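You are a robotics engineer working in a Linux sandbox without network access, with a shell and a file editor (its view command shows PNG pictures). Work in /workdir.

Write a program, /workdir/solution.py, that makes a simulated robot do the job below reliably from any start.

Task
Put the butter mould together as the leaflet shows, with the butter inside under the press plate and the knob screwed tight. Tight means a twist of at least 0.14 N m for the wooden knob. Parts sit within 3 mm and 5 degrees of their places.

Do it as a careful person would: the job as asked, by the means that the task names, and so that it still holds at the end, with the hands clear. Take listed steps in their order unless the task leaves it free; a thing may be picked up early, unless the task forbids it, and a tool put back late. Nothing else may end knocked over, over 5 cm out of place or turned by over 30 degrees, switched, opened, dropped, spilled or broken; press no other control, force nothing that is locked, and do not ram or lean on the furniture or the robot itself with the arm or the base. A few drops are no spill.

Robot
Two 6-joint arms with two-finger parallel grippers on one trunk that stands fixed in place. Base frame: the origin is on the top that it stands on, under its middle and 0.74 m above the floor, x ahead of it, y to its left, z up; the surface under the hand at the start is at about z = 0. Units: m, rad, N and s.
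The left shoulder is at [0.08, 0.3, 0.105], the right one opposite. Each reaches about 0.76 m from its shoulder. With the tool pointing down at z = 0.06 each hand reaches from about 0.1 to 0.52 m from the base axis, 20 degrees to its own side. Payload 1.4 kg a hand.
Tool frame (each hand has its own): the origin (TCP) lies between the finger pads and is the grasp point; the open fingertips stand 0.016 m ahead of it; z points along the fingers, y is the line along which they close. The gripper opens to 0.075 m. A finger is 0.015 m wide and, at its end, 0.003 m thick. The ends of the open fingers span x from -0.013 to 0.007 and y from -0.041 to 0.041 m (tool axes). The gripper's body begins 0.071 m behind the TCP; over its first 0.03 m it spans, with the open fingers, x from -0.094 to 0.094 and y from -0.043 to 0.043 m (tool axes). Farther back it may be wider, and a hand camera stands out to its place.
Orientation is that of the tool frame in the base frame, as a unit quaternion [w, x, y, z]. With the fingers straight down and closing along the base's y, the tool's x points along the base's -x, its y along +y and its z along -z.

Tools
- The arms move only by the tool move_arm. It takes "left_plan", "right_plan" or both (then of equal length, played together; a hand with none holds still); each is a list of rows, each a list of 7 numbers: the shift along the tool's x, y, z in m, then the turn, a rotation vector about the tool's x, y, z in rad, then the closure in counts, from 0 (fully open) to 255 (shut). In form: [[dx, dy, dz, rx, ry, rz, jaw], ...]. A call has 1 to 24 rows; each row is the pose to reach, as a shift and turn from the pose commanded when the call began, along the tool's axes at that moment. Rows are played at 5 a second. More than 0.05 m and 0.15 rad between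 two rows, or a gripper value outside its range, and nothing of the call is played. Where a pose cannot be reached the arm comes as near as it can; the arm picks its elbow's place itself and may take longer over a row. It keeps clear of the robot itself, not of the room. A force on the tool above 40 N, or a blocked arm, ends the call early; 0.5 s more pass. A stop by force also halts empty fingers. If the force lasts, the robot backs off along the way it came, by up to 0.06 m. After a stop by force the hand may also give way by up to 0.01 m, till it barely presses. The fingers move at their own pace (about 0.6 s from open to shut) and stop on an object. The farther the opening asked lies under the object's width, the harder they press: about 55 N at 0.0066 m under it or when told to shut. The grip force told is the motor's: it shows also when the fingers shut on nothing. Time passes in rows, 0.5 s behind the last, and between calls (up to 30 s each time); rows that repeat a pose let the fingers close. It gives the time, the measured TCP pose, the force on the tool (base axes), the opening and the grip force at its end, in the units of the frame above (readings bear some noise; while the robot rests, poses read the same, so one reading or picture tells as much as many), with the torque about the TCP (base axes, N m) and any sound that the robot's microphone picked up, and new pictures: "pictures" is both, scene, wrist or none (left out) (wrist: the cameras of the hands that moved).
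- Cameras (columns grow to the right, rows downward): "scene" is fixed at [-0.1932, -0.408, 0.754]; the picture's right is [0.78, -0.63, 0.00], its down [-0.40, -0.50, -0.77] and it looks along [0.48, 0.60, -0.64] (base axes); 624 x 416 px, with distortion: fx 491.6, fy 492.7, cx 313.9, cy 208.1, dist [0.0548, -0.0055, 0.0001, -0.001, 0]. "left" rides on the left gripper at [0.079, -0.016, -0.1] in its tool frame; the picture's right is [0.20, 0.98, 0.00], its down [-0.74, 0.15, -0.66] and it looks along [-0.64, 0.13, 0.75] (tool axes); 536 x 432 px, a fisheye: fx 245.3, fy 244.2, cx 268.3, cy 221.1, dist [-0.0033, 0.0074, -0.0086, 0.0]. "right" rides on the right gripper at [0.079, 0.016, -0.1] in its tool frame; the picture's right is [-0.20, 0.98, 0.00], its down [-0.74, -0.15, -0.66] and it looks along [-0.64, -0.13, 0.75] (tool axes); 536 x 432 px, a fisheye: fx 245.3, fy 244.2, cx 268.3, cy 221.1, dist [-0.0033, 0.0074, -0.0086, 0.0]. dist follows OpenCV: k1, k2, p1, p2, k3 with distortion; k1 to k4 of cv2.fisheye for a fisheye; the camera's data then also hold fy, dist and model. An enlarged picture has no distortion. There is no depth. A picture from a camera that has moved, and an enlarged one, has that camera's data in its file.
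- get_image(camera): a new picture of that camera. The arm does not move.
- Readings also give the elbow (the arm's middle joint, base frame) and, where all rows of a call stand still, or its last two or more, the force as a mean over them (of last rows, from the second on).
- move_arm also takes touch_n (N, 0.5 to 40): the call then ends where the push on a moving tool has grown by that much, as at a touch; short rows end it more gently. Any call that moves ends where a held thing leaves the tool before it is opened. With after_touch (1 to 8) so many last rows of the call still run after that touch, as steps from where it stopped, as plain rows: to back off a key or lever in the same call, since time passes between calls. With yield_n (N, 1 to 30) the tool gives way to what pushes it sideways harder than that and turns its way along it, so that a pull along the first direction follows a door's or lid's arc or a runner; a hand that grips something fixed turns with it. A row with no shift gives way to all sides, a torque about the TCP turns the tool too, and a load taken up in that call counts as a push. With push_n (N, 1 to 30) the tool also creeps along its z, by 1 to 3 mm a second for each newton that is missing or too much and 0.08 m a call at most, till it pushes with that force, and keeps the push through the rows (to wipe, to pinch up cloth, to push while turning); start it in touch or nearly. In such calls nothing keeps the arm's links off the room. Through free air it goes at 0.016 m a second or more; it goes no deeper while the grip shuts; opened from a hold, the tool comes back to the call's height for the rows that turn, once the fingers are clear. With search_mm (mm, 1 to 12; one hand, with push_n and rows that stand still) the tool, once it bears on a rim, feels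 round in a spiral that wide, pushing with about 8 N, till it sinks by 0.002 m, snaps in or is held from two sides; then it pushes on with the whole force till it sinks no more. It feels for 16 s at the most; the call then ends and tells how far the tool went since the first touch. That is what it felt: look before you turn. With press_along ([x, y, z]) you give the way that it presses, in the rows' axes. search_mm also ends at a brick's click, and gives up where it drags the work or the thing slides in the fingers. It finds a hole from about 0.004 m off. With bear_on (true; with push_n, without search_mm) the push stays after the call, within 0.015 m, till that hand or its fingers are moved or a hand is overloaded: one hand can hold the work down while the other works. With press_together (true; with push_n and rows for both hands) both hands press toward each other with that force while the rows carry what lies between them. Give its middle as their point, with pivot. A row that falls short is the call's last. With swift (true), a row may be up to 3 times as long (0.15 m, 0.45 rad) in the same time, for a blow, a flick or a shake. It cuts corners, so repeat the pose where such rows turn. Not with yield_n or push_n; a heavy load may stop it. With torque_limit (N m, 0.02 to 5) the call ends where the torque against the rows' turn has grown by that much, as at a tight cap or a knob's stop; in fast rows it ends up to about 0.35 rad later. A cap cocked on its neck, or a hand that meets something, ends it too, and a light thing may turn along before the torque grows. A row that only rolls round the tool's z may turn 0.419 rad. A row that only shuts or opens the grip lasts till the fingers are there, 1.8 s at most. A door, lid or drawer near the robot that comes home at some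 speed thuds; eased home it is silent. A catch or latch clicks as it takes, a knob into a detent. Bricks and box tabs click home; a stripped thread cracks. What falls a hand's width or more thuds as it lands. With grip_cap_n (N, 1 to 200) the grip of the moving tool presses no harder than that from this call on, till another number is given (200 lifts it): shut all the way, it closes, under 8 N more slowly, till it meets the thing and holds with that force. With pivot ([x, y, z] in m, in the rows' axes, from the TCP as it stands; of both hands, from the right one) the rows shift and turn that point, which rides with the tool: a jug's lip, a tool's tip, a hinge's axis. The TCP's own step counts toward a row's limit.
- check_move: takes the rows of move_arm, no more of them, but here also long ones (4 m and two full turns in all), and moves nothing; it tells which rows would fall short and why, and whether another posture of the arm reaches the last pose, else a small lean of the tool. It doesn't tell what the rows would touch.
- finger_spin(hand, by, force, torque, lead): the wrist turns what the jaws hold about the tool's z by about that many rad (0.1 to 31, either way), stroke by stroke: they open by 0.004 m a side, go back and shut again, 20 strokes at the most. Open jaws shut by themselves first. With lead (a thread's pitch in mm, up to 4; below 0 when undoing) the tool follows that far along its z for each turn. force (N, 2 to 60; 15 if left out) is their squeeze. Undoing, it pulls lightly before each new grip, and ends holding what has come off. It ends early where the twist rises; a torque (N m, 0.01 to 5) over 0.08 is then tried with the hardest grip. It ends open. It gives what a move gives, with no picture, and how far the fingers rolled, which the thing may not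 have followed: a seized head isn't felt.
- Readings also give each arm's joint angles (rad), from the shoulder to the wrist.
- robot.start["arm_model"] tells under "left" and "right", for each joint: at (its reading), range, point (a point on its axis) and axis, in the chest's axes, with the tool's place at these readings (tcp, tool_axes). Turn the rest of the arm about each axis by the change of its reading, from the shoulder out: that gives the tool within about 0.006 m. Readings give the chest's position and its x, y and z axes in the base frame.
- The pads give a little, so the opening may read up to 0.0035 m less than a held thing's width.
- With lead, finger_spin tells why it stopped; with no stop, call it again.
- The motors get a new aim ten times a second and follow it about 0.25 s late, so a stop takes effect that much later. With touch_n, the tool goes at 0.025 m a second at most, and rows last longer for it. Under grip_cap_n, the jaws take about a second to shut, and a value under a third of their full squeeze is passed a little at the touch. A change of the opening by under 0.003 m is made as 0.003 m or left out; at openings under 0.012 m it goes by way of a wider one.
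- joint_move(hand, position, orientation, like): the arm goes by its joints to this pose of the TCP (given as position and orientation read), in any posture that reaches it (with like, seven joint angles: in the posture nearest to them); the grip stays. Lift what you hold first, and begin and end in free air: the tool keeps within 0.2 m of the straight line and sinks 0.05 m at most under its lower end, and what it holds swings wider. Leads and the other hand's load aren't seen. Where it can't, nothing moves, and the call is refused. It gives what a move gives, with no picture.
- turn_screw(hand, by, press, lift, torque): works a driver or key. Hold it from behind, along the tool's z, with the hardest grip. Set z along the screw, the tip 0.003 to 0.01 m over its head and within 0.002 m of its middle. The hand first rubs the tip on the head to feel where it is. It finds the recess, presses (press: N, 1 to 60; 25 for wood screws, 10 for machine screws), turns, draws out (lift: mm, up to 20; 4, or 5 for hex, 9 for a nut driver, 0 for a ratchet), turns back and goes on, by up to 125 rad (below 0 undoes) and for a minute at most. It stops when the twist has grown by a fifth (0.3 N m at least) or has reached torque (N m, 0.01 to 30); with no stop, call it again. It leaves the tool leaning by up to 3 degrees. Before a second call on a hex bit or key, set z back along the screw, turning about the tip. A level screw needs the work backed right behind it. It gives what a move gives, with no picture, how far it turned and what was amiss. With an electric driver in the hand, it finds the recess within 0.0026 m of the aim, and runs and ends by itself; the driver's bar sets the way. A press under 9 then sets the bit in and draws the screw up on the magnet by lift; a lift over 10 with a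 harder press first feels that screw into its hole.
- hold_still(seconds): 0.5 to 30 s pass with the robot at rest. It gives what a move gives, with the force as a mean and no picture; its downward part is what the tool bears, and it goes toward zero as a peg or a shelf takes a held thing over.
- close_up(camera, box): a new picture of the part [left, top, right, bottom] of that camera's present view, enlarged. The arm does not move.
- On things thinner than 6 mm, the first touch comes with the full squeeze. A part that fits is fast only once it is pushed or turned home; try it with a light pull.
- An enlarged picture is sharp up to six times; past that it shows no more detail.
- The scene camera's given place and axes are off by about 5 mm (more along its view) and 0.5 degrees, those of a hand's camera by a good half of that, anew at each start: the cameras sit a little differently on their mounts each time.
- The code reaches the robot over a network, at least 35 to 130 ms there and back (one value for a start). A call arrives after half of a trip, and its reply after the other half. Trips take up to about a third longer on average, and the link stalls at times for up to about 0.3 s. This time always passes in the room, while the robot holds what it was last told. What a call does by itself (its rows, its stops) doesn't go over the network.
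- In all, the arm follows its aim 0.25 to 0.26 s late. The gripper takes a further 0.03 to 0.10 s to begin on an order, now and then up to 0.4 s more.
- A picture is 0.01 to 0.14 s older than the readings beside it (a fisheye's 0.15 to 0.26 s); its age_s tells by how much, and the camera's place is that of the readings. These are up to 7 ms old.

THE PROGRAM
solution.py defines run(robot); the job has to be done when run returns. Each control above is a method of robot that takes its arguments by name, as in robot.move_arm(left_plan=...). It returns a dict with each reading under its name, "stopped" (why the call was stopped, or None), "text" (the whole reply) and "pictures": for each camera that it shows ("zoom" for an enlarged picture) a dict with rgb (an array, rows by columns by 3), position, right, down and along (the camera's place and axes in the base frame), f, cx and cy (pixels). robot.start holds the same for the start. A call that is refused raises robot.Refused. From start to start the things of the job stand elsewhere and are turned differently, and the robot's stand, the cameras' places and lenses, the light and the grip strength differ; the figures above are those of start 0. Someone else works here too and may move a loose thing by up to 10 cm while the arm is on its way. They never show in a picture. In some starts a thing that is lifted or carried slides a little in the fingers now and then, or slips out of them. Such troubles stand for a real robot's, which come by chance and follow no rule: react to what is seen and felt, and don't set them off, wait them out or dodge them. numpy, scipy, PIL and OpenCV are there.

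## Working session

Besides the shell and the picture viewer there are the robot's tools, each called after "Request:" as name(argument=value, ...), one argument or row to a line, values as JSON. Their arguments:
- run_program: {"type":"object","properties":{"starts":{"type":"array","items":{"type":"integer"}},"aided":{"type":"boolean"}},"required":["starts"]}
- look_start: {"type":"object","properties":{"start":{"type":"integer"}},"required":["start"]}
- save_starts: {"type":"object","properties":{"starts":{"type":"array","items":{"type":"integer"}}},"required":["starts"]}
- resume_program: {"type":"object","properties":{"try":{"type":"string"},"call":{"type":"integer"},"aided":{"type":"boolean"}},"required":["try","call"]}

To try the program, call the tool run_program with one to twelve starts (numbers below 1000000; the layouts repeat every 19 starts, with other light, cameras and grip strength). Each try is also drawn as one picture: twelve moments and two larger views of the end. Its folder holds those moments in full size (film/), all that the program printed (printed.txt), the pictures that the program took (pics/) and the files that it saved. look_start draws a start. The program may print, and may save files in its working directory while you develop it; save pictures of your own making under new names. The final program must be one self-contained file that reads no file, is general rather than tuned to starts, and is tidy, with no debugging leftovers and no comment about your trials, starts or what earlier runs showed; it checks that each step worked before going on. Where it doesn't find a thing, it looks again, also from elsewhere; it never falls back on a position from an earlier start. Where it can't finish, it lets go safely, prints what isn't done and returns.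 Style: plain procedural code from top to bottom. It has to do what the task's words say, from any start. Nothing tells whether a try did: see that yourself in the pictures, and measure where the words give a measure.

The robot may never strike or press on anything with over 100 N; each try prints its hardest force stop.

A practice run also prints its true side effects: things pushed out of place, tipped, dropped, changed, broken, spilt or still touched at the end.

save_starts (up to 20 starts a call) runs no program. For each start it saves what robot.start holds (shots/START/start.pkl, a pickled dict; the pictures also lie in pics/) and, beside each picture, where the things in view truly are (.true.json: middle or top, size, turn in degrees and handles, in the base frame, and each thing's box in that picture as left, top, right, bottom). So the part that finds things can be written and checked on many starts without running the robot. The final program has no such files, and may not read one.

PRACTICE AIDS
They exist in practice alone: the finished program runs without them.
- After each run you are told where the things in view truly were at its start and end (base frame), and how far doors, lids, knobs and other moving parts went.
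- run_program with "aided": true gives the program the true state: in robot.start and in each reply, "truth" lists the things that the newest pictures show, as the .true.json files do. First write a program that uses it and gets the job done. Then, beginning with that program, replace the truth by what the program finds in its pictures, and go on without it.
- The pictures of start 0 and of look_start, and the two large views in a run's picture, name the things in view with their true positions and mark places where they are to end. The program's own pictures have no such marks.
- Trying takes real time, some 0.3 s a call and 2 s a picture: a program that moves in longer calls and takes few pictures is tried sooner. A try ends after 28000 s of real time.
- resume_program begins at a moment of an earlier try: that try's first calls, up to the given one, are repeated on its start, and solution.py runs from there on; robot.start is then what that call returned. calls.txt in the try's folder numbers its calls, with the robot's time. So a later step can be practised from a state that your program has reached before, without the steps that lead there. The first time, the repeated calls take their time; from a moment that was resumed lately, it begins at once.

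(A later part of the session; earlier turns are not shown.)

```bash
cd /workdir; ls; wc -l src/*
```

```text
build.py
dev
ed.py
mont.py
pics
runs
shots
solution.py
src
src_ctx3
start0
tr.py
  257 src/a_shapes.py
  297 src/b_vision.py
   90 src/c_arm.py
  362 src/d_plan.py
  135 src/e_move.py
  312 src/f_survey.py
  383 src/g_task.py
   70 src/z_debug.py
 1906 total
```

```bash
cd /workdir; cat src/a_shapes.py src/c_arm.py
```

```text
"""Puts the butter mould together: sides, ends, clamps, butter, press plate, knob.

Every part has an edge model that is fitted to the hand cameras' pictures.  A first
look round finds the parts and calibrates both arms.  Each part is then picked up,
lined up with its place by sight, felt home, and checked before the next one.
Poses are 4 x 4 matrices in the base frame, in metres; shapes are given in millimetres.
"""
import itertools
from types import SimpleNamespace

import cv2
import numpy as np
from scipy.linalg import eigh
from scipy.optimize import least_squares
from scipy.spatial import ConvexHull
from scipy.spatial.transform import Rotation

MM = 1e-3
DEG = np.pi / 180
HANDS = ('left', 'right')
RANDOM = np.random.default_rng(0)


class Trouble(Exception):
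    """A step did not work out; the text says why."""


# ---------------------------------------------------------------- poses

def pose(rotation=np.eye(3), position=(0, 0, 0)):
    T = np.eye(4)
    T[:3, :3] = rotation
    T[:3, 3] = position
    return T


def shift(x=0.0, y=0.0, z=0.0):
    return pose(position=(x, y, z))


def turn(axis, angle):
    """Rotation(s) about the x, y or z axis (0, 1, 2)."""
    T = np.tile(np.eye(4), np.shape(angle) + (1, 1))
    i, j = (axis + 1) % 3, (axis + 2) % 3
    T[..., i, i] = T[..., j, j] = np.cos(angle)
    T[..., j, i] = np.sin(angle)
    T[..., i, j] = -np.sin(angle)
    return T


def flat(x, y, z, yaw):
    """Upright pose(s) at a place, turned by yaw."""
    x, y, z, yaw = np.broadcast_arrays(x, y, z, yaw)
    T = turn(2, yaw)
    T[..., :3, 3] = np.stack([x, y, z], -1)
    return T


def inv(T):
    return np.linalg.inv(T)


def moved(T, points):
    return points @ np.swapaxes(T[..., :3, :3], -1, -2) + (T[:3, 3] if T.ndim == 2 else T[..., None, :3, 3])


def from_step(step):
    """Pose from a shift and a rotation vector."""
    return pose(Rotation.from_rotvec(step[3:]).as_matrix(), step[:3])


def to_step(T):
    return np.r_[T[:3, 3], Rotation.from_matrix(T[:3, :3]).as_rotvec()]


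def about(point, T):
    """The motion T carried out about a point instead of the origin."""
    return shift(*point) @ T @ shift(*-np.asarray(point))


def unit(v):
    return v / (np.linalg.norm(v, axis=-1, keepdims=True) + 1e-12)


def yaw_of(T):
    return np.arctan2(T[1, 0] - T[0, 1], T[0, 0] + T[1, 1])


def spread(mm, degrees):
    """Sizes for the three shifts and the three turns of a step."""
    return np.r_[np.broadcast_to(mm, 3) * MM, np.broadcast_to(degrees, 3) * DEG]


QUARTER_TURNS = np.array([pose(R) for R in Rotation.create_group('O').as_matrix().round()])


# ---------------------------------------------------------------- shapes
# A shape holds samples of its edges (point, direction, the normals of the two faces
# that meet there, length, colour, the radius it is rounded to) and the convex pieces that it is made of.

# Mean and spread of each material: log brightness, log red/green, log green/blue,
# all taken against the table top's own.
COLOURS = {
    'table': ((-0.1, 0.0, 0.0), (0.4, 0.03, 0.04)),
    'wood': ((0.0, 0.1, 0.2), (0.45, 0.05, 0.065)),
    'walnut': ((-0.7, 0.15, 0.04), (0.45, 0.08, 0.1)),
    'red': ((-0.65, 0.78, -0.03), (0.5, 0.22, 0.12)),
    'yellow': ((0.3, -0.02, 0.47), (0.35, 0.05, 0.13)),
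    'slate': ((-0.5, -0.22, -0.23), (0.4, 0.045, 0.05)),
    'white': ((0.45, -0.11, -0.09), (0.3, 0.04, 0.06)),
    'black': ((-1.5, -0.18, -0.22), (0.4, 0.07, 0.09)),
}
COLOUR = {name: i for i, name in enumerate(COLOURS)}
EDGE_KEYS = ('point', 'along', 'face1', 'face2', 'length', 'smooth', 'colour', 'radius')


def make_shape(edges, pieces):
    shape = {key: np.array(values) for key, values in zip(EDGE_KEYS, zip(*edges))}
    shape['pieces'] = pieces
    return with_planes(shape)


def with_planes(shape):
    planes = [np.unique(ConvexHull(piece).equations.round(7), axis=0) for piece in shape['pieces']]
    shape['planes'] = np.vstack(planes)
    shape['first'] = np.cumsum([0] + [len(p) for p in planes[:-1]])
    shape['corners'] = np.vstack(shape['pieces'])
    shape['middle'] = (shape['corners'].min(0) + shape['corners'].max(0)) / 2
    return shape


def box_corners(box):
    return np.array(list(itertools.product(*np.reshape(box, (3, 2))))) * MM


def mirrored(x0, x1, y0, y1, z0, z1):
    """A box with its mirror images in x and y."""
    return list({(*sorted((a * x0, a * x1)), *sorted((b * y0, b * y1)), z0, z1)
                 for a in (1, -1) for b in (1, -1)})


def joined_boxes(boxes, colour, radius=0.8):
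    """The shape that some boxes (x0, x1, y0, y1, z0, z1) make together, with its outer edges rounded."""
    spans = np.reshape(boxes, (-1, 3, 2)).astype(float)
    grid = [np.unique(spans[:, axis]) for axis in range(3)]
    cells = np.stack(np.meshgrid(*[(g[1:] + g[:-1]) / 2 for g in grid], indexing='ij'), -1)[..., None, :]
    full = np.pad(((cells > spans[..., 0]) & (cells < spans[..., 1])).all(-1).any(-1), 1)
    edges = []
    for a in range(3):
        b, c = (a + 1) % 3, (a + 2) % 3
        for j, k in itertools.product(range(len(grid[b])), range(len(grid[c]))):
            round_line = full.transpose(a, b, c)[1:-1, j:j + 2, k:k + 2].reshape(-1, 4)
            i = 0
            for filled, run in itertools.groupby(map(tuple, round_line)):
                n = len(list(run))
                begin, end = grid[a][i] + 0.7, grid[a][i + n] - 0.7
                i += n
                if sum(filled) in (1, 3):
                    out = np.array(filled, float) @ [[1, 1], [1, -1], [-1, 1], [-1, -1]]
                    count = max(1, round((end - begin) / 1.5))
                    for s in begin + (np.arange(count) + 0.5) * (end - begin) / count:
                        point = np.roll([s, grid[b][j], grid[c][k]], a) * MM
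                        edges.append((point, np.eye(3)[a], np.eye(3)[b] * out[0], np.eye(3)[c] * out[1],
                                      (end - begin) / count * MM, False, COLOUR[colour],
                                      radius * MM * (sum(filled) == 1)))
    return make_shape(edges, [box_corners(box) for box in boxes])


def turned(profile, rims, colour):
    """A shape of revolution about z from its (radius, height) profile; rims lists its sharp corners."""
    profile = np.array([(0, profile[0][1]), *profile, (0, profile[-1][1])]) * MM
    slopes = unit(np.diff(profile, axis=0))
    normals = [np.array([dz, 0, -dr]) for dr, dz in slopes]
    step = 6 * DEG
    edges = []
    for i in rims:
        radius, z = profile[i + 1]
        for R in turn(2, np.arange(60) * step)[:, :3, :3]:
            edges.append((R @ [radius, 0, z], R[:, 1], R @ normals[i], R @ normals[i + 1],
                          radius * step, False, COLOUR[colour], 0))
    pieces = []
    half = turn(2, step / 2)[:3, :3]
    for i in range(1, len(profile) - 2):
        length = np.linalg.norm(profile[i + 1] - profile[i])
        count = max(1, round(length / (2 * MM)))
        for R in turn(2, np.arange(60) * step)[:, :3, :3]:
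            for s in (np.arange(count) + 0.5) / count:
                radius, z = profile[i] + s * (profile[i + 1] - profile[i])
                edges.append((R @ [radius, 0, z], R @ [slopes[i, 0], 0, slopes[i, 1]], R @ half @ normals[i],
                              R @ half.T @ normals[i], length / count, True, COLOUR[colour], 0))
        pieces.append(np.array([R @ [radius, 0, z] for radius, z in profile[i:i + 2]
                                for R in turn(2, np.arange(12) * 30 * DEG)[:, :3, :3]]))
    return make_shape(edges, pieces)


def combined(members):
    """One rigid shape from (shape, pose) pairs."""
    shape = {key: np.concatenate([s[key] for s, _ in members]) for key in EDGE_KEYS[4:]}
    shape['point'] = np.vstack([moved(T, s['point']) for s, T in members])
    for key in ('along', 'face1', 'face2'):
        shape[key] = np.vstack([s[key] @ T[:3, :3].T for s, T in members])
    shape['pieces'] = [moved(T, piece) for s, T in members for piece in s['pieces']]
    return with_planes(shape)


def slotted_board(x, y, z, floor, slot_x, slot_y0, slot_y1, colour):
    """A board with two slots along x."""
    return joined_boxes([(-x, x, -y, y, 0, floor), (-x, x, -slot_y0, slot_y0, 0, z)]
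                        + mirrored(-x, x, slot_y1, y, 0, z) + mirrored(slot_x, x, -y, y, 0, z), colour)


# Each part's origin is the middle of its foot; x runs along it, the fingers close along y.
# A side has its grooves on the +y face.
SHAPES = {
    'base': slotted_board(120, 62, 22, 12, 100.4, 27.6, 42.4, 'wood'),
    'side holder': slotted_board(115, 55, 24, 10, 101, 22.1, 37.9, 'slate'),
    'end holder': slotted_board(45, 55, 24, 10, 33.6, 22.8, 37.2, 'slate'),
    'side': joined_boxes([(-100, 100, -7, 2, 0, 64), (-77.6, 77.6, -7, 2, 0, 70), (-59.6, 59.6, -7, 7, 0, 70)]
                         + mirrored(72.6, 100, -7, 7, 0, 64) + mirrored(72.6, 77.6, -7, 7, 0, 70)
                         + mirrored(93.2, 100, -7, 7, 0, 70), 'wood'),
    'end': joined_boxes([(-32.5, 32.5, -6, 6, 0, 60)], 'wood'),
    'clamp': joined_boxes([(-55, 55, -7, 7, 25, 40)] + mirrored(43, 55, -7, 7, 0, 40), 'walnut'),
    'butter': joined_boxes([(-57, 57, -25, 25, 0, 50)], 'yellow', 3),
    'plate': combined([(joined_boxes([(-59, 59, -27, 27, 0, 20)], 'wood', 0.5), np.eye(4)),
                       (turned([(4, 20), (4, 32)], (0, 1), 'yellow'), np.eye(4))]),
    'knob': turned([(13, 0), (12.5, 6), (9, 14), (16, 20), (16, 33), (12, 38)], (0, 3, 4, 5), 'red'),
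    'dish': joined_boxes([(-80, 80, -50, 50, 0, 4)], 'white'),
}
IN_HOLDER = (shift(0, -0.03, 0.01), shift(0, 0.03, 0.01))
for board in ('side', 'end'):
    SHAPES[board + 's'] = combined([(SHAPES[board + ' holder'], np.eye(4))] + [(SHAPES[board], T) for T in IN_HOLDER])


def hand_shape(width):
    """The fingers and the gripper's body in the tool frame, for an opening."""
    finger = np.array([(x, y, z) for xs, ys, z in (((-7, 6), (0, 3), 16), ((-15, 7), (0, 5.5), -4),
                                                   ((-62, 9), (0, 23), -54), ((-75, 9), (0, 24), -70))
                       for x in xs for y in ys]) * MM + (0, width / 2, 0)
    return with_planes({'pieces': [finger, finger * (1, -1, 1), box_corners((-85, 9, -48, 48, -100, -64))]})


def hidden_by(shape, points, eye):
    """Which points (in the shape's frame) the shape hides from the eye."""
    normals, offsets = shape['planes'][:, :3], shape['planes'][:, 3]
    height = points @ normals.T + offsets
    rate = (eye @ normals.T + offsets) - height
    rate[np.abs(rate) < 1e-12] = 1e-12
    t = -height / rate
    enter = np.maximum.reduceat(np.where(rate < 0, t, 0), shape['first'], axis=1)
    leave = np.minimum.reduceat(np.where(rate > 0, t, 1), shape['first'], axis=1)
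    return (np.maximum(enter, 0) < np.minimum(leave, 1)).any(1)


def gap_to(shape, points):
    """Roughly how far each point (in the shape's frame) lies outside the shape."""
    height = points @ shape['planes'][:, :3].T + shape['planes'][:, 3]
    return np.maximum.reduceat(height, shape['first'], axis=-1).min(-1)


# ---------------------------------------------------------------- arms
# An arm's joints truly stand at their readings plus fixed offsets, plus what shifts the tool by a
# fixed step, and its camera sits a little off its given mount.  Hand poses are true poses, not readings.

JOINTS = [0, 1, 3, 4, 5, 6]
AXES = (2, 1, 1, 1, 0, 2)
SQUARE = np.array([0, 0, 1, 1, 1, 0]) * np.pi / 2
DOWN = turn(1, np.pi)
OPEN = 0.075


def read_pose(reply, hand):
    w, x, y, z = reply[hand + '_orientation']
    return pose(Rotation.from_quat([x, y, z, w]).as_matrix(), reply[hand + '_position'])


def make_arm(start, hand):
    """An arm's geometry at the joint angles SQUARE, where the tool points down, and its state."""
    model = start['arm_model'][hand]
    axes, points, at, limits = (np.array(model[key])[JOINTS] for key in ('axis', 'point', 'at', 'range'))
    points += start['chest position']
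    T = np.eye(4)
    for k in range(6):
        swing = about(points[k], from_step(np.r_[0, 0, 0, unit(axes[k]) * (SQUARE[k] - at[k])]))
        axes[k], points[k] = T[:3, :3] @ axes[k], moved(T, points[k])
        T = T @ swing
    points[:, 1] = points[0, 1]
    points[4:] = points[5, 0], points[0, 1], points[4, 2]
    tool = read_pose(start, hand)
    given_mount = inv(tool) @ camera_pose(start['pictures'][hand])
    return SimpleNamespace(hand=hand, side=np.sign(points[0, 1]), points=points, limits=limits, tool=T @ tool,
                           signs=np.sign(axes[range(6), AXES]), given_mount=given_mount, mount=given_mount,
                           offsets=np.zeros(6), shift=np.zeros(3), joints=at, width=start[hand + '_width'],
                           aim=tool, opening=OPEN, holds=None, grip=None)


def forward(arm, joints):
    """Tool pose(s) at joint angles."""
    T = np.eye(4)
    for k in range(6):
        T = T @ about(arm.points[k], turn(AXES[k], arm.signs[k] * (joints[..., k] - SQUARE[k])))
    return T @ arm.tool


def backward(arm, T):
    """Joint angles for tool pose(s), elbow up; NaN where out of reach."""
    M = T @ inv(arm.tool)
    wrist = M[..., :3, :3] @ arm.points[5] + M[..., :3, 3] - arm.points[0]
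    swing = np.arctan2(wrist[..., 1], wrist[..., 0])
    R = turn(2, -swing) @ M
    pitch = np.arctan2(R[..., 0, 2], R[..., 2, 2])
    tip, roll = np.arcsin(-np.clip(R[..., 1, 2], -1, 1)), np.arctan2(R[..., 1, 0], R[..., 1, 1])
    foot, upper, fore, link = np.diff(arm.points[:5, 2] + 1j * arm.points[:5, 0])
    span = wrist[..., 2] + 1j * np.hypot(wrist[..., 0], wrist[..., 1]) - foot - link * np.exp(1j * pitch)
    cosine = (abs(span) ** 2 - abs(upper) ** 2 - abs(fore) ** 2) / (2 * abs(upper * fore))
    elbow = np.arccos(np.where(abs(cosine) < 1, cosine, np.nan)) - np.angle(fore / upper)
    shoulder = np.angle(span * np.conj(upper + fore * np.exp(1j * elbow)))
    return np.stack([swing, shoulder, elbow, pitch - shoulder - elbow, tip, roll], -1) * arm.signs + SQUARE


def true_joints(arm, joints):
    """The angles at which the joints stand at their readings."""
    nudged = backward(arm, shift(*arm.shift / 100) @ forward(arm, joints))
    return joints + arm.offsets + 100 * (nudged - joints)


def hand_at(arm, joints):
    """True hand pose(s) at joint readings."""
    return forward(arm, true_joints(arm, joints))


def joints_at(arm, T, rounds=8):
    """Joint readings at true hand pose(s)."""
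    joints = backward(arm, shift(*-arm.shift) @ T) - arm.offsets
    for _ in range(rounds):
        joints = joints + backward(arm, T) - true_joints(arm, joints)
    return joints


def hand_pose(arm):
    return hand_at(arm, arm.joints)


def slack(arm, T):
    """How far (rad) the joints and their readings stay from their limits, and the elbow from straight, at hand pose(s)."""
    joints = np.array([backward(arm, T), joints_at(arm, T, 0)])
    room = np.minimum(joints - arm.limits[:, 0], arm.limits[:, 1] - joints).min(-1)
    return np.nan_to_num(np.minimum(room, joints[..., 2] - 0.55).min(0), nan=-1.0)
```

```bash
cd /workdir; cat src/b_vision.py
```

```text
# ---------------------------------------------------------------- pictures
# A view holds the pictures taken from one place (the whole one first, then enlarged
# ones), the camera's pose, and the shapes with poses that may hide things from it.

def camera_pose(picture):
    u, _, vt = np.linalg.svd(np.c_[picture['right'], picture['down'], picture['along']])
    return pose(u @ vt, picture['position'])


def project(picture, points):
    """Pixels of points given in the camera's frame."""
    x, y, z = points[..., 0], points[..., 1], points[..., 2]
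    if picture.get('model') == 'fisheye':
        radius = np.hypot(x, y) + 1e-12
        angle = np.arctan2(radius, z)
        scale = angle * np.polyval([*picture['dist'][::-1], 1], angle ** 2) / radius
        x, y = x * scale, y * scale
    else:
        x, y = x / np.maximum(z, 1e-3), y / np.maximum(z, 1e-3)
        if picture.get('model'):
            k1, k2, p1, p2, k3 = picture['dist']
            r2 = np.minimum(x * x + y * y, 2)
            scale = 1 + r2 * (k1 + r2 * (k2 + r2 * k3))
            x, y = x * scale + 2 * p1 * x * y + p2 * (r2 + 2 * x * x), y * scale + 2 * p2 * x * y + p1 * (r2 + 2 * y * y)
    return np.stack([picture['f'] * x + picture['cx'], picture.get('fy', picture['f']) * y + picture['cy']], -1)


def in_picture(picture, pixels, margin=3):
    rows, columns = picture['rgb'].shape[:2]
    u, v = pixels[..., 0], pixels[..., 1]
    inside = (u > margin) & (v > margin) & (u < columns - 1 - margin) & (v < rows - 1 - margin)
    if picture.get('model') == 'fisheye':
        inside &= np.hypot(u - picture['cx'], v - picture['cy']) < columns / 2 - 6 - margin
    return inside


def sample(image, pixels):
    pixels = pixels.astype(np.float32)
    return cv2.remap(image, pixels[..., 0], pixels[..., 1], cv2.INTER_LINEAR, borderMode=cv2.BORDER_REPLICATE)


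def tints(picture):
    """Log brightness and the two log colour ratios of each pixel."""
    light = np.log(cv2.GaussianBlur(picture['rgb'].astype(np.float32), (0, 0), 0.8) + 4)
    return np.dstack([light.mean(2), light[..., 0] - light[..., 1], light[..., 1] - light[..., 2]])


def table_tint(views):
    """The commonest warm tint on the work top, as these views of one camera show it."""
    spots = np.stack(np.meshgrid(np.arange(0.08, 0.58, 0.01), np.arange(-0.55, 0.7, 0.01), [0]), -1).reshape(-1, 3)
    seen = []
    for view in views:
        picture = view['pictures'][0]
        pixels = project(picture, moved(inv(view['camera']), spots))
        seen.append(sample(tints(picture), pixels[None, in_picture(picture, pixels)])[0])
    seen = np.vstack(seen)
    seen = seen[(seen[:, 1] > 0.04) & (seen[:, 0] > 3.3)]
    bins = np.arange(0, 0.6, 0.01)
    counts = cv2.GaussianBlur(np.histogram2d(seen[:, 1], seen[:, 2], [bins, bins])[0], (0, 0), 2)
    mode = bins[list(np.unravel_index(counts.argmax(), counts.shape))] + 0.005
    return np.median(seen[(np.abs(seen[:, 1:] - mode) < 0.04).all(1)], 0)


def materials(view, picture):
    """For each pixel, how likely each of the materials is."""
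    if 'materials' not in picture:
        tint = tints(picture) - np.float32(view['arm'].table)
        odds = np.array([(1 + cv2.transform(((tint - np.float32(mean)) / np.float32(spread)) ** 2, np.ones((1, 3))) / 8)
                         ** np.float32(-5.5) / np.float32(np.prod(spread)) for mean, spread in COLOURS.values()])
        picture['materials'] = np.float16(odds / (odds.sum(0) + np.float32(1e-3)))
    return picture['materials']


def material_at(maps, colour, pixels):
    u = np.clip(pixels[..., 0] + 0.5, 0, maps.shape[2] - 1).astype(int)
    v = np.clip(pixels[..., 1] + 0.5, 0, maps.shape[1] - 1).astype(int)
    return np.float32(maps[colour, v, u])


def unhidden(view, points, others):
    """Which points (in the base frame) neither the hand nor the other things hide."""
    free = np.ones(len(points), bool)
    for shape, T in list(others) + view['screens']:
        back = inv(T)
        free[free] = ~hidden_by(shape, moved(back, points[free]), moved(back, view['camera'][:3, 3]))
    return free


# ---------------------------------------------------------------- fitting shapes to pictures

def edge_marks(view, pictures, shape, T, others, reach):
    """Looks across each visible edge of the shape, in the sharpest picture that shows it.

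    Gives, for each sample, how a small step of the shape moves it across its edge (in
    pixels), and the offsets and strengths of the picture's edges within reach pixels.
    """
    in_camera = inv(view['camera']) @ T
    to_eye = inv(in_camera)[:3, 3] - shape['point']
    facing1, facing2 = (to_eye * shape['face1']).sum(1), (to_eye * shape['face2']).sum(1)
    front1, front2 = facing1 > 0, facing2 > 0
    index = np.nonzero(np.where(shape['smooth'], front1 != front2, front1 | front2))[0]
    bulge = unit(shape['face1'] * abs(facing2)[:, None] + shape['face2'] * abs(facing1)[:, None])
    rounded = shape['point'] + shape['radius'][:, None] * (bulge - shape['face1'] - shape['face2'])
    points = moved(in_camera, rounded[index])
    ahead = points + 1e-4 * shape['along'][index] @ in_camera[:3, :3].T
    best, scale = np.full(len(index), -1), np.zeros(len(index))
    for k, picture in enumerate(pictures):
        pixels = project(picture, points)
        stretch = np.linalg.norm(project(picture, ahead) - pixels, axis=1) / 1e-4
        better = in_picture(picture, pixels) & (points[:, 2] > 0.01) & (stretch > scale)
        best[better], scale[better] = k, stretch[better]
    run = np.cumsum(scale * shape['length'][index])
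    spacing = max(4.0, run[-1] / 900)
    keep = (best >= 0) & (np.diff(run // spacing, prepend=0) > 0)
    outward = shape['face1'][index] + shape['face2'][index]
    keep[keep] = unhidden(view, moved(T, shape['point'][index] + 1e-4 * outward)[keep], [(shape, T), *others])
    marks = []
    for k, picture in enumerate(pictures):
        mine = keep & (best == k)
        if not mine.any():
            continue
        i = index[mine]
        pixels = project(picture, points[mine])
        slope = np.stack([project(picture, points[mine] + 1e-5 * axis) - pixels for axis in in_camera[:3, :3].T], -1) / 1e-5
        tangent = unit(np.einsum('nij,nj->ni', slope, shape['along'][i]))
        normal = np.c_[-tangent[:, 1], tangent[:, 0]]
        normal *= np.where(np.einsum('ni,nij,nj->n', normal, slope, outward[mine]) < 0, -1, 1)[:, None]
        across = np.einsum('ni,nij->nj', normal, slope)
        offsets = np.arange(-reach - 4, reach + 4.1, 0.5)
        line = pixels[:, None] + offsets[:, None] * normal[:, None]
        if 'light' not in picture:
            picture['light'] = np.log(cv2.GaussianBlur(picture['rgb'].astype(np.float32), (0, 0), 0.6) + 12)
        light = sum(sample(picture['light'], line + s * tangent[:, None]) for s in (-2.2, -0.7, 0.7, 2.2)) / 4
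        change = np.linalg.norm(light[:, 9:-7] - light[:, 7:-9], axis=-1)
        before, middle, after = change[:, :-2], change[:, 1:-1], change[:, 2:]
        floor = 0.035 ** 2 + (4 * np.percentile(change, 25)) ** 2
        own = material_at(materials(view, picture), shape['colour'][i][:, None], line)
        sums = np.cumsum(own, axis=1)
        inside, outside = (sums[:, 7:-11] - sums[:, 1:-17]) / 6, (sums[:, 16:-2] - sums[:, 10:-8]) / 6
        outline = (front1 != front2)[i][:, None]
        strength = middle ** 2 / (middle ** 2 + floor) * (middle >= before) * (middle > after)
        weight = strength * np.where(outline, 0.15 + 0.35 * inside + 0.5 * inside * (1 - outside), 0.15 + 0.35 * inside)
        place = offsets[9:-9] + 0.25 * (before - after) / np.minimum(before - 2 * middle + after, -1e-9)
        top = np.argsort(-weight, axis=1)[:, :5]
        marks.append((np.c_[across, np.cross(shape['point'][i], across)],
                      *(np.take_along_axis(a, top, 1) for a in (place, weight, strength * (0.3 + 0.7 * inside)))))
    return [np.vstack(part) for part in zip(*marks)]


def converge(marks, steps, prior, origin, blurs):
    """Draws each trial step toward the nearest edges; gives the steps, their scores and information."""
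    across, place, weight, _ = marks
    for blur in blurs:
        miss = place - (steps @ across.T)[..., None]
        match = weight * np.exp(-0.5 * (miss / blur) ** 2)
        share = match / (match.sum(-1, keepdims=True) + 0.12)
        noise = 2 * max(blur, 0.8) ** 2
        information = (across.T * share.sum(-1)[:, None]) @ across / noise
        pull = (share * miss).sum(-1) @ across / noise + (origin - steps) @ prior
        steps = steps + np.linalg.solve(information + prior, pull[..., None])[..., 0]
    scores = match.max(-1).sum(-1) - 0.5 * ((steps - origin) @ prior * (steps - origin)).sum(-1)
    return steps, scores, information


def fit(view, shape, guess, spread, others=(), search=True):
    """Fits a shape's pose to a view.

    spread is how far the guess may be off: three shifts and three turns along the shape's
    own axes.  Gives the pose, the share of its edges that the pictures bear out, the
    number of edge samples, the information that they give, and the ways that they face.
    """
    prior = np.diag(np.asarray(spread, float) ** -2)
    T = guess
    whole = view['pictures'][:1]
    rounds = [(whole, 18, 2.5), (whole, 7, 1.2)] if search else []
    rounds += [(whole, 3, 0)] + [(view['pictures'], 5, 0)] * (1 + (len(view['pictures']) > 1))
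    for pictures, reach, blur in rounds:
        marks = edge_marks(view, pictures, shape, T, others, reach)
        if not marks or len(marks[0]) < 15:
            return {'pose': guess, 'match': 0.0, 'count': 0, 'ways': np.zeros((2, 3, 3))}
        across, place, weight, strength = marks
        origin = to_step(inv(T) @ guess)
        steps = np.zeros((1, 6))
        if blur:
            width = np.linalg.cholesky(inv(prior + across.T @ across / len(across) / (0.45 * reach) ** 2))
            steps = np.r_[steps, RANDOM.normal(size=(700, 6)) @ width.T * RANDOM.uniform(0.2, 1, (700, 1))]
            miss = np.float32(place[::2]) - np.float32(steps @ across[::2].T)[..., None]
            scores = (np.float32(weight[::2]) / (1 + (miss / np.float32(blur)) ** 2)).max(-1).sum(-1)
            steps = steps[np.r_[0, np.argsort(-scores)[:15]]]
        blurs = [b for b in (3, 2.5, 2, 1.6) if b <= 1.4 * blur] + [1.4, 1.2, 1, 0.9, 0.8, 0.8]
        steps, scores, information = converge(marks, steps, prior, origin, blurs)
        best = scores.argmax()
        T = T @ from_step(steps[best])
    miss = place - (across @ steps[best])[:, None]
    match = (strength * np.exp(-0.5 * (miss / 1.2) ** 2)).max(1)
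    ways = unit(across[:, :3])
    return {'pose': T, 'match': match.mean(), 'count': len(across), 'information': information[best],
            'ways': np.array([ways.T * match @ ways, ways.T @ ways])}


def weakest(*fits):
    """The match that some fits have in the direction in which their edges bear the shape out least."""
    borne, asked = sum(found['ways'] for found in fits)
    return eigh(borne, asked + 0.5 * np.eye(3), eigvals_only=True)[0]


def evidence(found):
    """How many more of a fit's edge samples are borne out than chance would bear out."""
    return (found['match'] - 0.25) * found['count']


def outline_maps(view, others):
    """Blurred materials of the view's whole picture, and where the hand and the other things leave it clear."""
    picture = view['pictures'][0]
    clear = in_picture(picture, np.stack(np.indices(picture['rgb'].shape[:2])[::-1], -1)).astype(np.uint8)
    for shape, T in view['screens'] + list(others):
        for piece in shape['pieces']:
            points = moved(inv(view['camera']) @ T, piece[::len(piece) // 17 + 1])
            mixed = (points[:, None] + np.linspace(0, 1, 5)[:, None, None, None] * (points - points[:, None])).reshape(-1, 3)
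            pixels = project(picture, mixed[mixed[:, 2] > 0])
            if len(pixels):
                cv2.fillConvexPoly(clear, cv2.convexHull(np.clip(pixels, -2000, 2000).astype(np.int32)), 0)
    return np.array([cv2.GaussianBlur(np.float32(m), (0, 0), 1.2) for m in materials(view, picture)] + [clear], np.float16)


def outline_scores(views, shape, poses, depth):
    """How well the shape's colour fills its outline, and ends there, at each of the poses."""
    sharp = np.nonzero(~shape['smooth'])[0]
    run = np.cumsum(shape['length'][sharp])
    i = sharp[np.searchsorted(run, (np.arange(130) + 0.5) / 130 * run[-1])]
    point, along, face1, face2, colour = (shape[key][i] for key in ('point', 'along', 'face1', 'face2', 'colour'))
    gained, seen, most = np.zeros((3, len(poses)))
    for view, maps in views:
        picture = view['pictures'][0]
        in_camera = inv(view['camera']) @ poses
        to_eye = inv(in_camera)[:, None, :3, 3] - point
        h, s = np.nonzero(((to_eye * face1).sum(-1) > 0) != ((to_eye * face2).sum(-1) > 0))
        out = np.cross(along[s], unit(to_eye[h, s]))
        length = np.linalg.norm(out, axis=1)
        out = unit(out) * np.sign((out * (face1 + face2)[s]).sum(1))[:, None] * depth
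        pair = project(picture, moved(in_camera[h], point[s, None] + out[:, None] * [[-1], [1]]))
        near = np.minimum(1, picture['f'] / 900 / np.linalg.norm(to_eye[h, s], axis=1)) ** 2
        clear = length * material_at(maps, -1, pair).min(1)
        inside, outside = material_at(maps, colour[s, None], pair).T
        paper = material_at(maps, COLOUR['white'], pair[:, 1]) * (colour[s] != COLOUR['yellow'])
        whole = np.bincount(h, length, len(poses)) + 1e-9
        gained += np.bincount(h, near * clear * (inside * (1 - paper) - outside), len(poses)) / whole
        seen += np.bincount(h, near * clear, len(poses)) / whole
        most = np.maximum(most, np.bincount(h, near, len(poses)) / (np.bincount(h, minlength=len(poses)) + 1e-9))
    return gained / np.maximum(seen, 0.6 * most + 1e-3)


def filled(views, shape, points):
    """How much of the shape's colour the views show at each set of points."""
    total, weight = np.zeros((2, len(points)))
    for view, maps in views:
        pixels = project(view['pictures'][0], moved(inv(view['camera']), points))
        clear = material_at(maps, -1, pixels)
        total += (sum(material_at(maps, colour, pixels) for colour in np.unique(shape['colour'])) * clear).sum(1)
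        weight += clear.sum(1)
    return total / np.maximum(weight, 0.5 * points.shape[1])


def find(views, shape, rests, area, others, count, jitter):
    """The likeliest poses, with scores, of a shape that lies in about one of the poses rests, shifted on the table.

    area is (x0, x1, y0, y1); jitter is how far the pose may lie from those tried.
    """
    views = [(view, outline_maps(view, others)) for view in views]
    spots = np.stack(np.meshgrid(np.arange(*area[:2], 0.007), np.arange(*area[2:], 0.007), [0]), -1).reshape(-1, 3)
    top = np.median(moved(rests, shape['corners'])[..., 2].max(1))
    spots = spots[filled(views, shape, spots[:, None] + np.linspace(0.1, 0.9, 5)[:, None] * (0, 0, top)) > 0.08]
    if not len(spots):
        return []
    middles = np.array([piece.mean(0) for piece in shape['pieces']])
    probes = shape['point'][::len(shape['point']) // 14 + 1]
    probes = moved(rests, 0.75 * probes + 0.25 * middles[np.linalg.norm(probes[:, None] - middles, axis=-1).argmin(1)])
    pairs = RANDOM.permutation(len(spots) * len(rests))[:200000]
    fills = np.concatenate([filled(views, shape, spots[some // len(rests), None] + probes[some % len(rests)])
                            for some in np.array_split(pairs, len(pairs) // 10000 + 1)])
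    spot, rest = np.divmod(pairs[np.argsort(-fills)[:1000 + 250 * count]], len(rests))
    poses = flat(*spots[spot].T, 0) @ rests[rest]
    scores = outline_scores(views, shape, poses, 0.006)
    found = []
    while len(found) < count and scores.max() > 0.1:
        T = poses[scores.argmax()]
        near = np.linalg.norm((poses - T)[:, :3] @ np.r_[shape['middle'], 1], axis=1) < 0.03
        scores[near & (poses[:, 2, :3] @ T[2, :3] > 0.9)] = 0
        for size in (1, 1, 0.7, 0.5, 0.3, 0.2):
            steps = RANDOM.normal(size=(40, 6)) * size * jitter
            tried = np.array([T] + [about(moved(T, shape['middle']), from_step(step)) @ T for step in steps])
            score = outline_scores(views, shape, tried, 0.003 + 0.002 * size)
            T = tried[score.argmax()]
        found.append((score.max(), T))
    return sorted(found, key=lambda pair: -pair[0])
```

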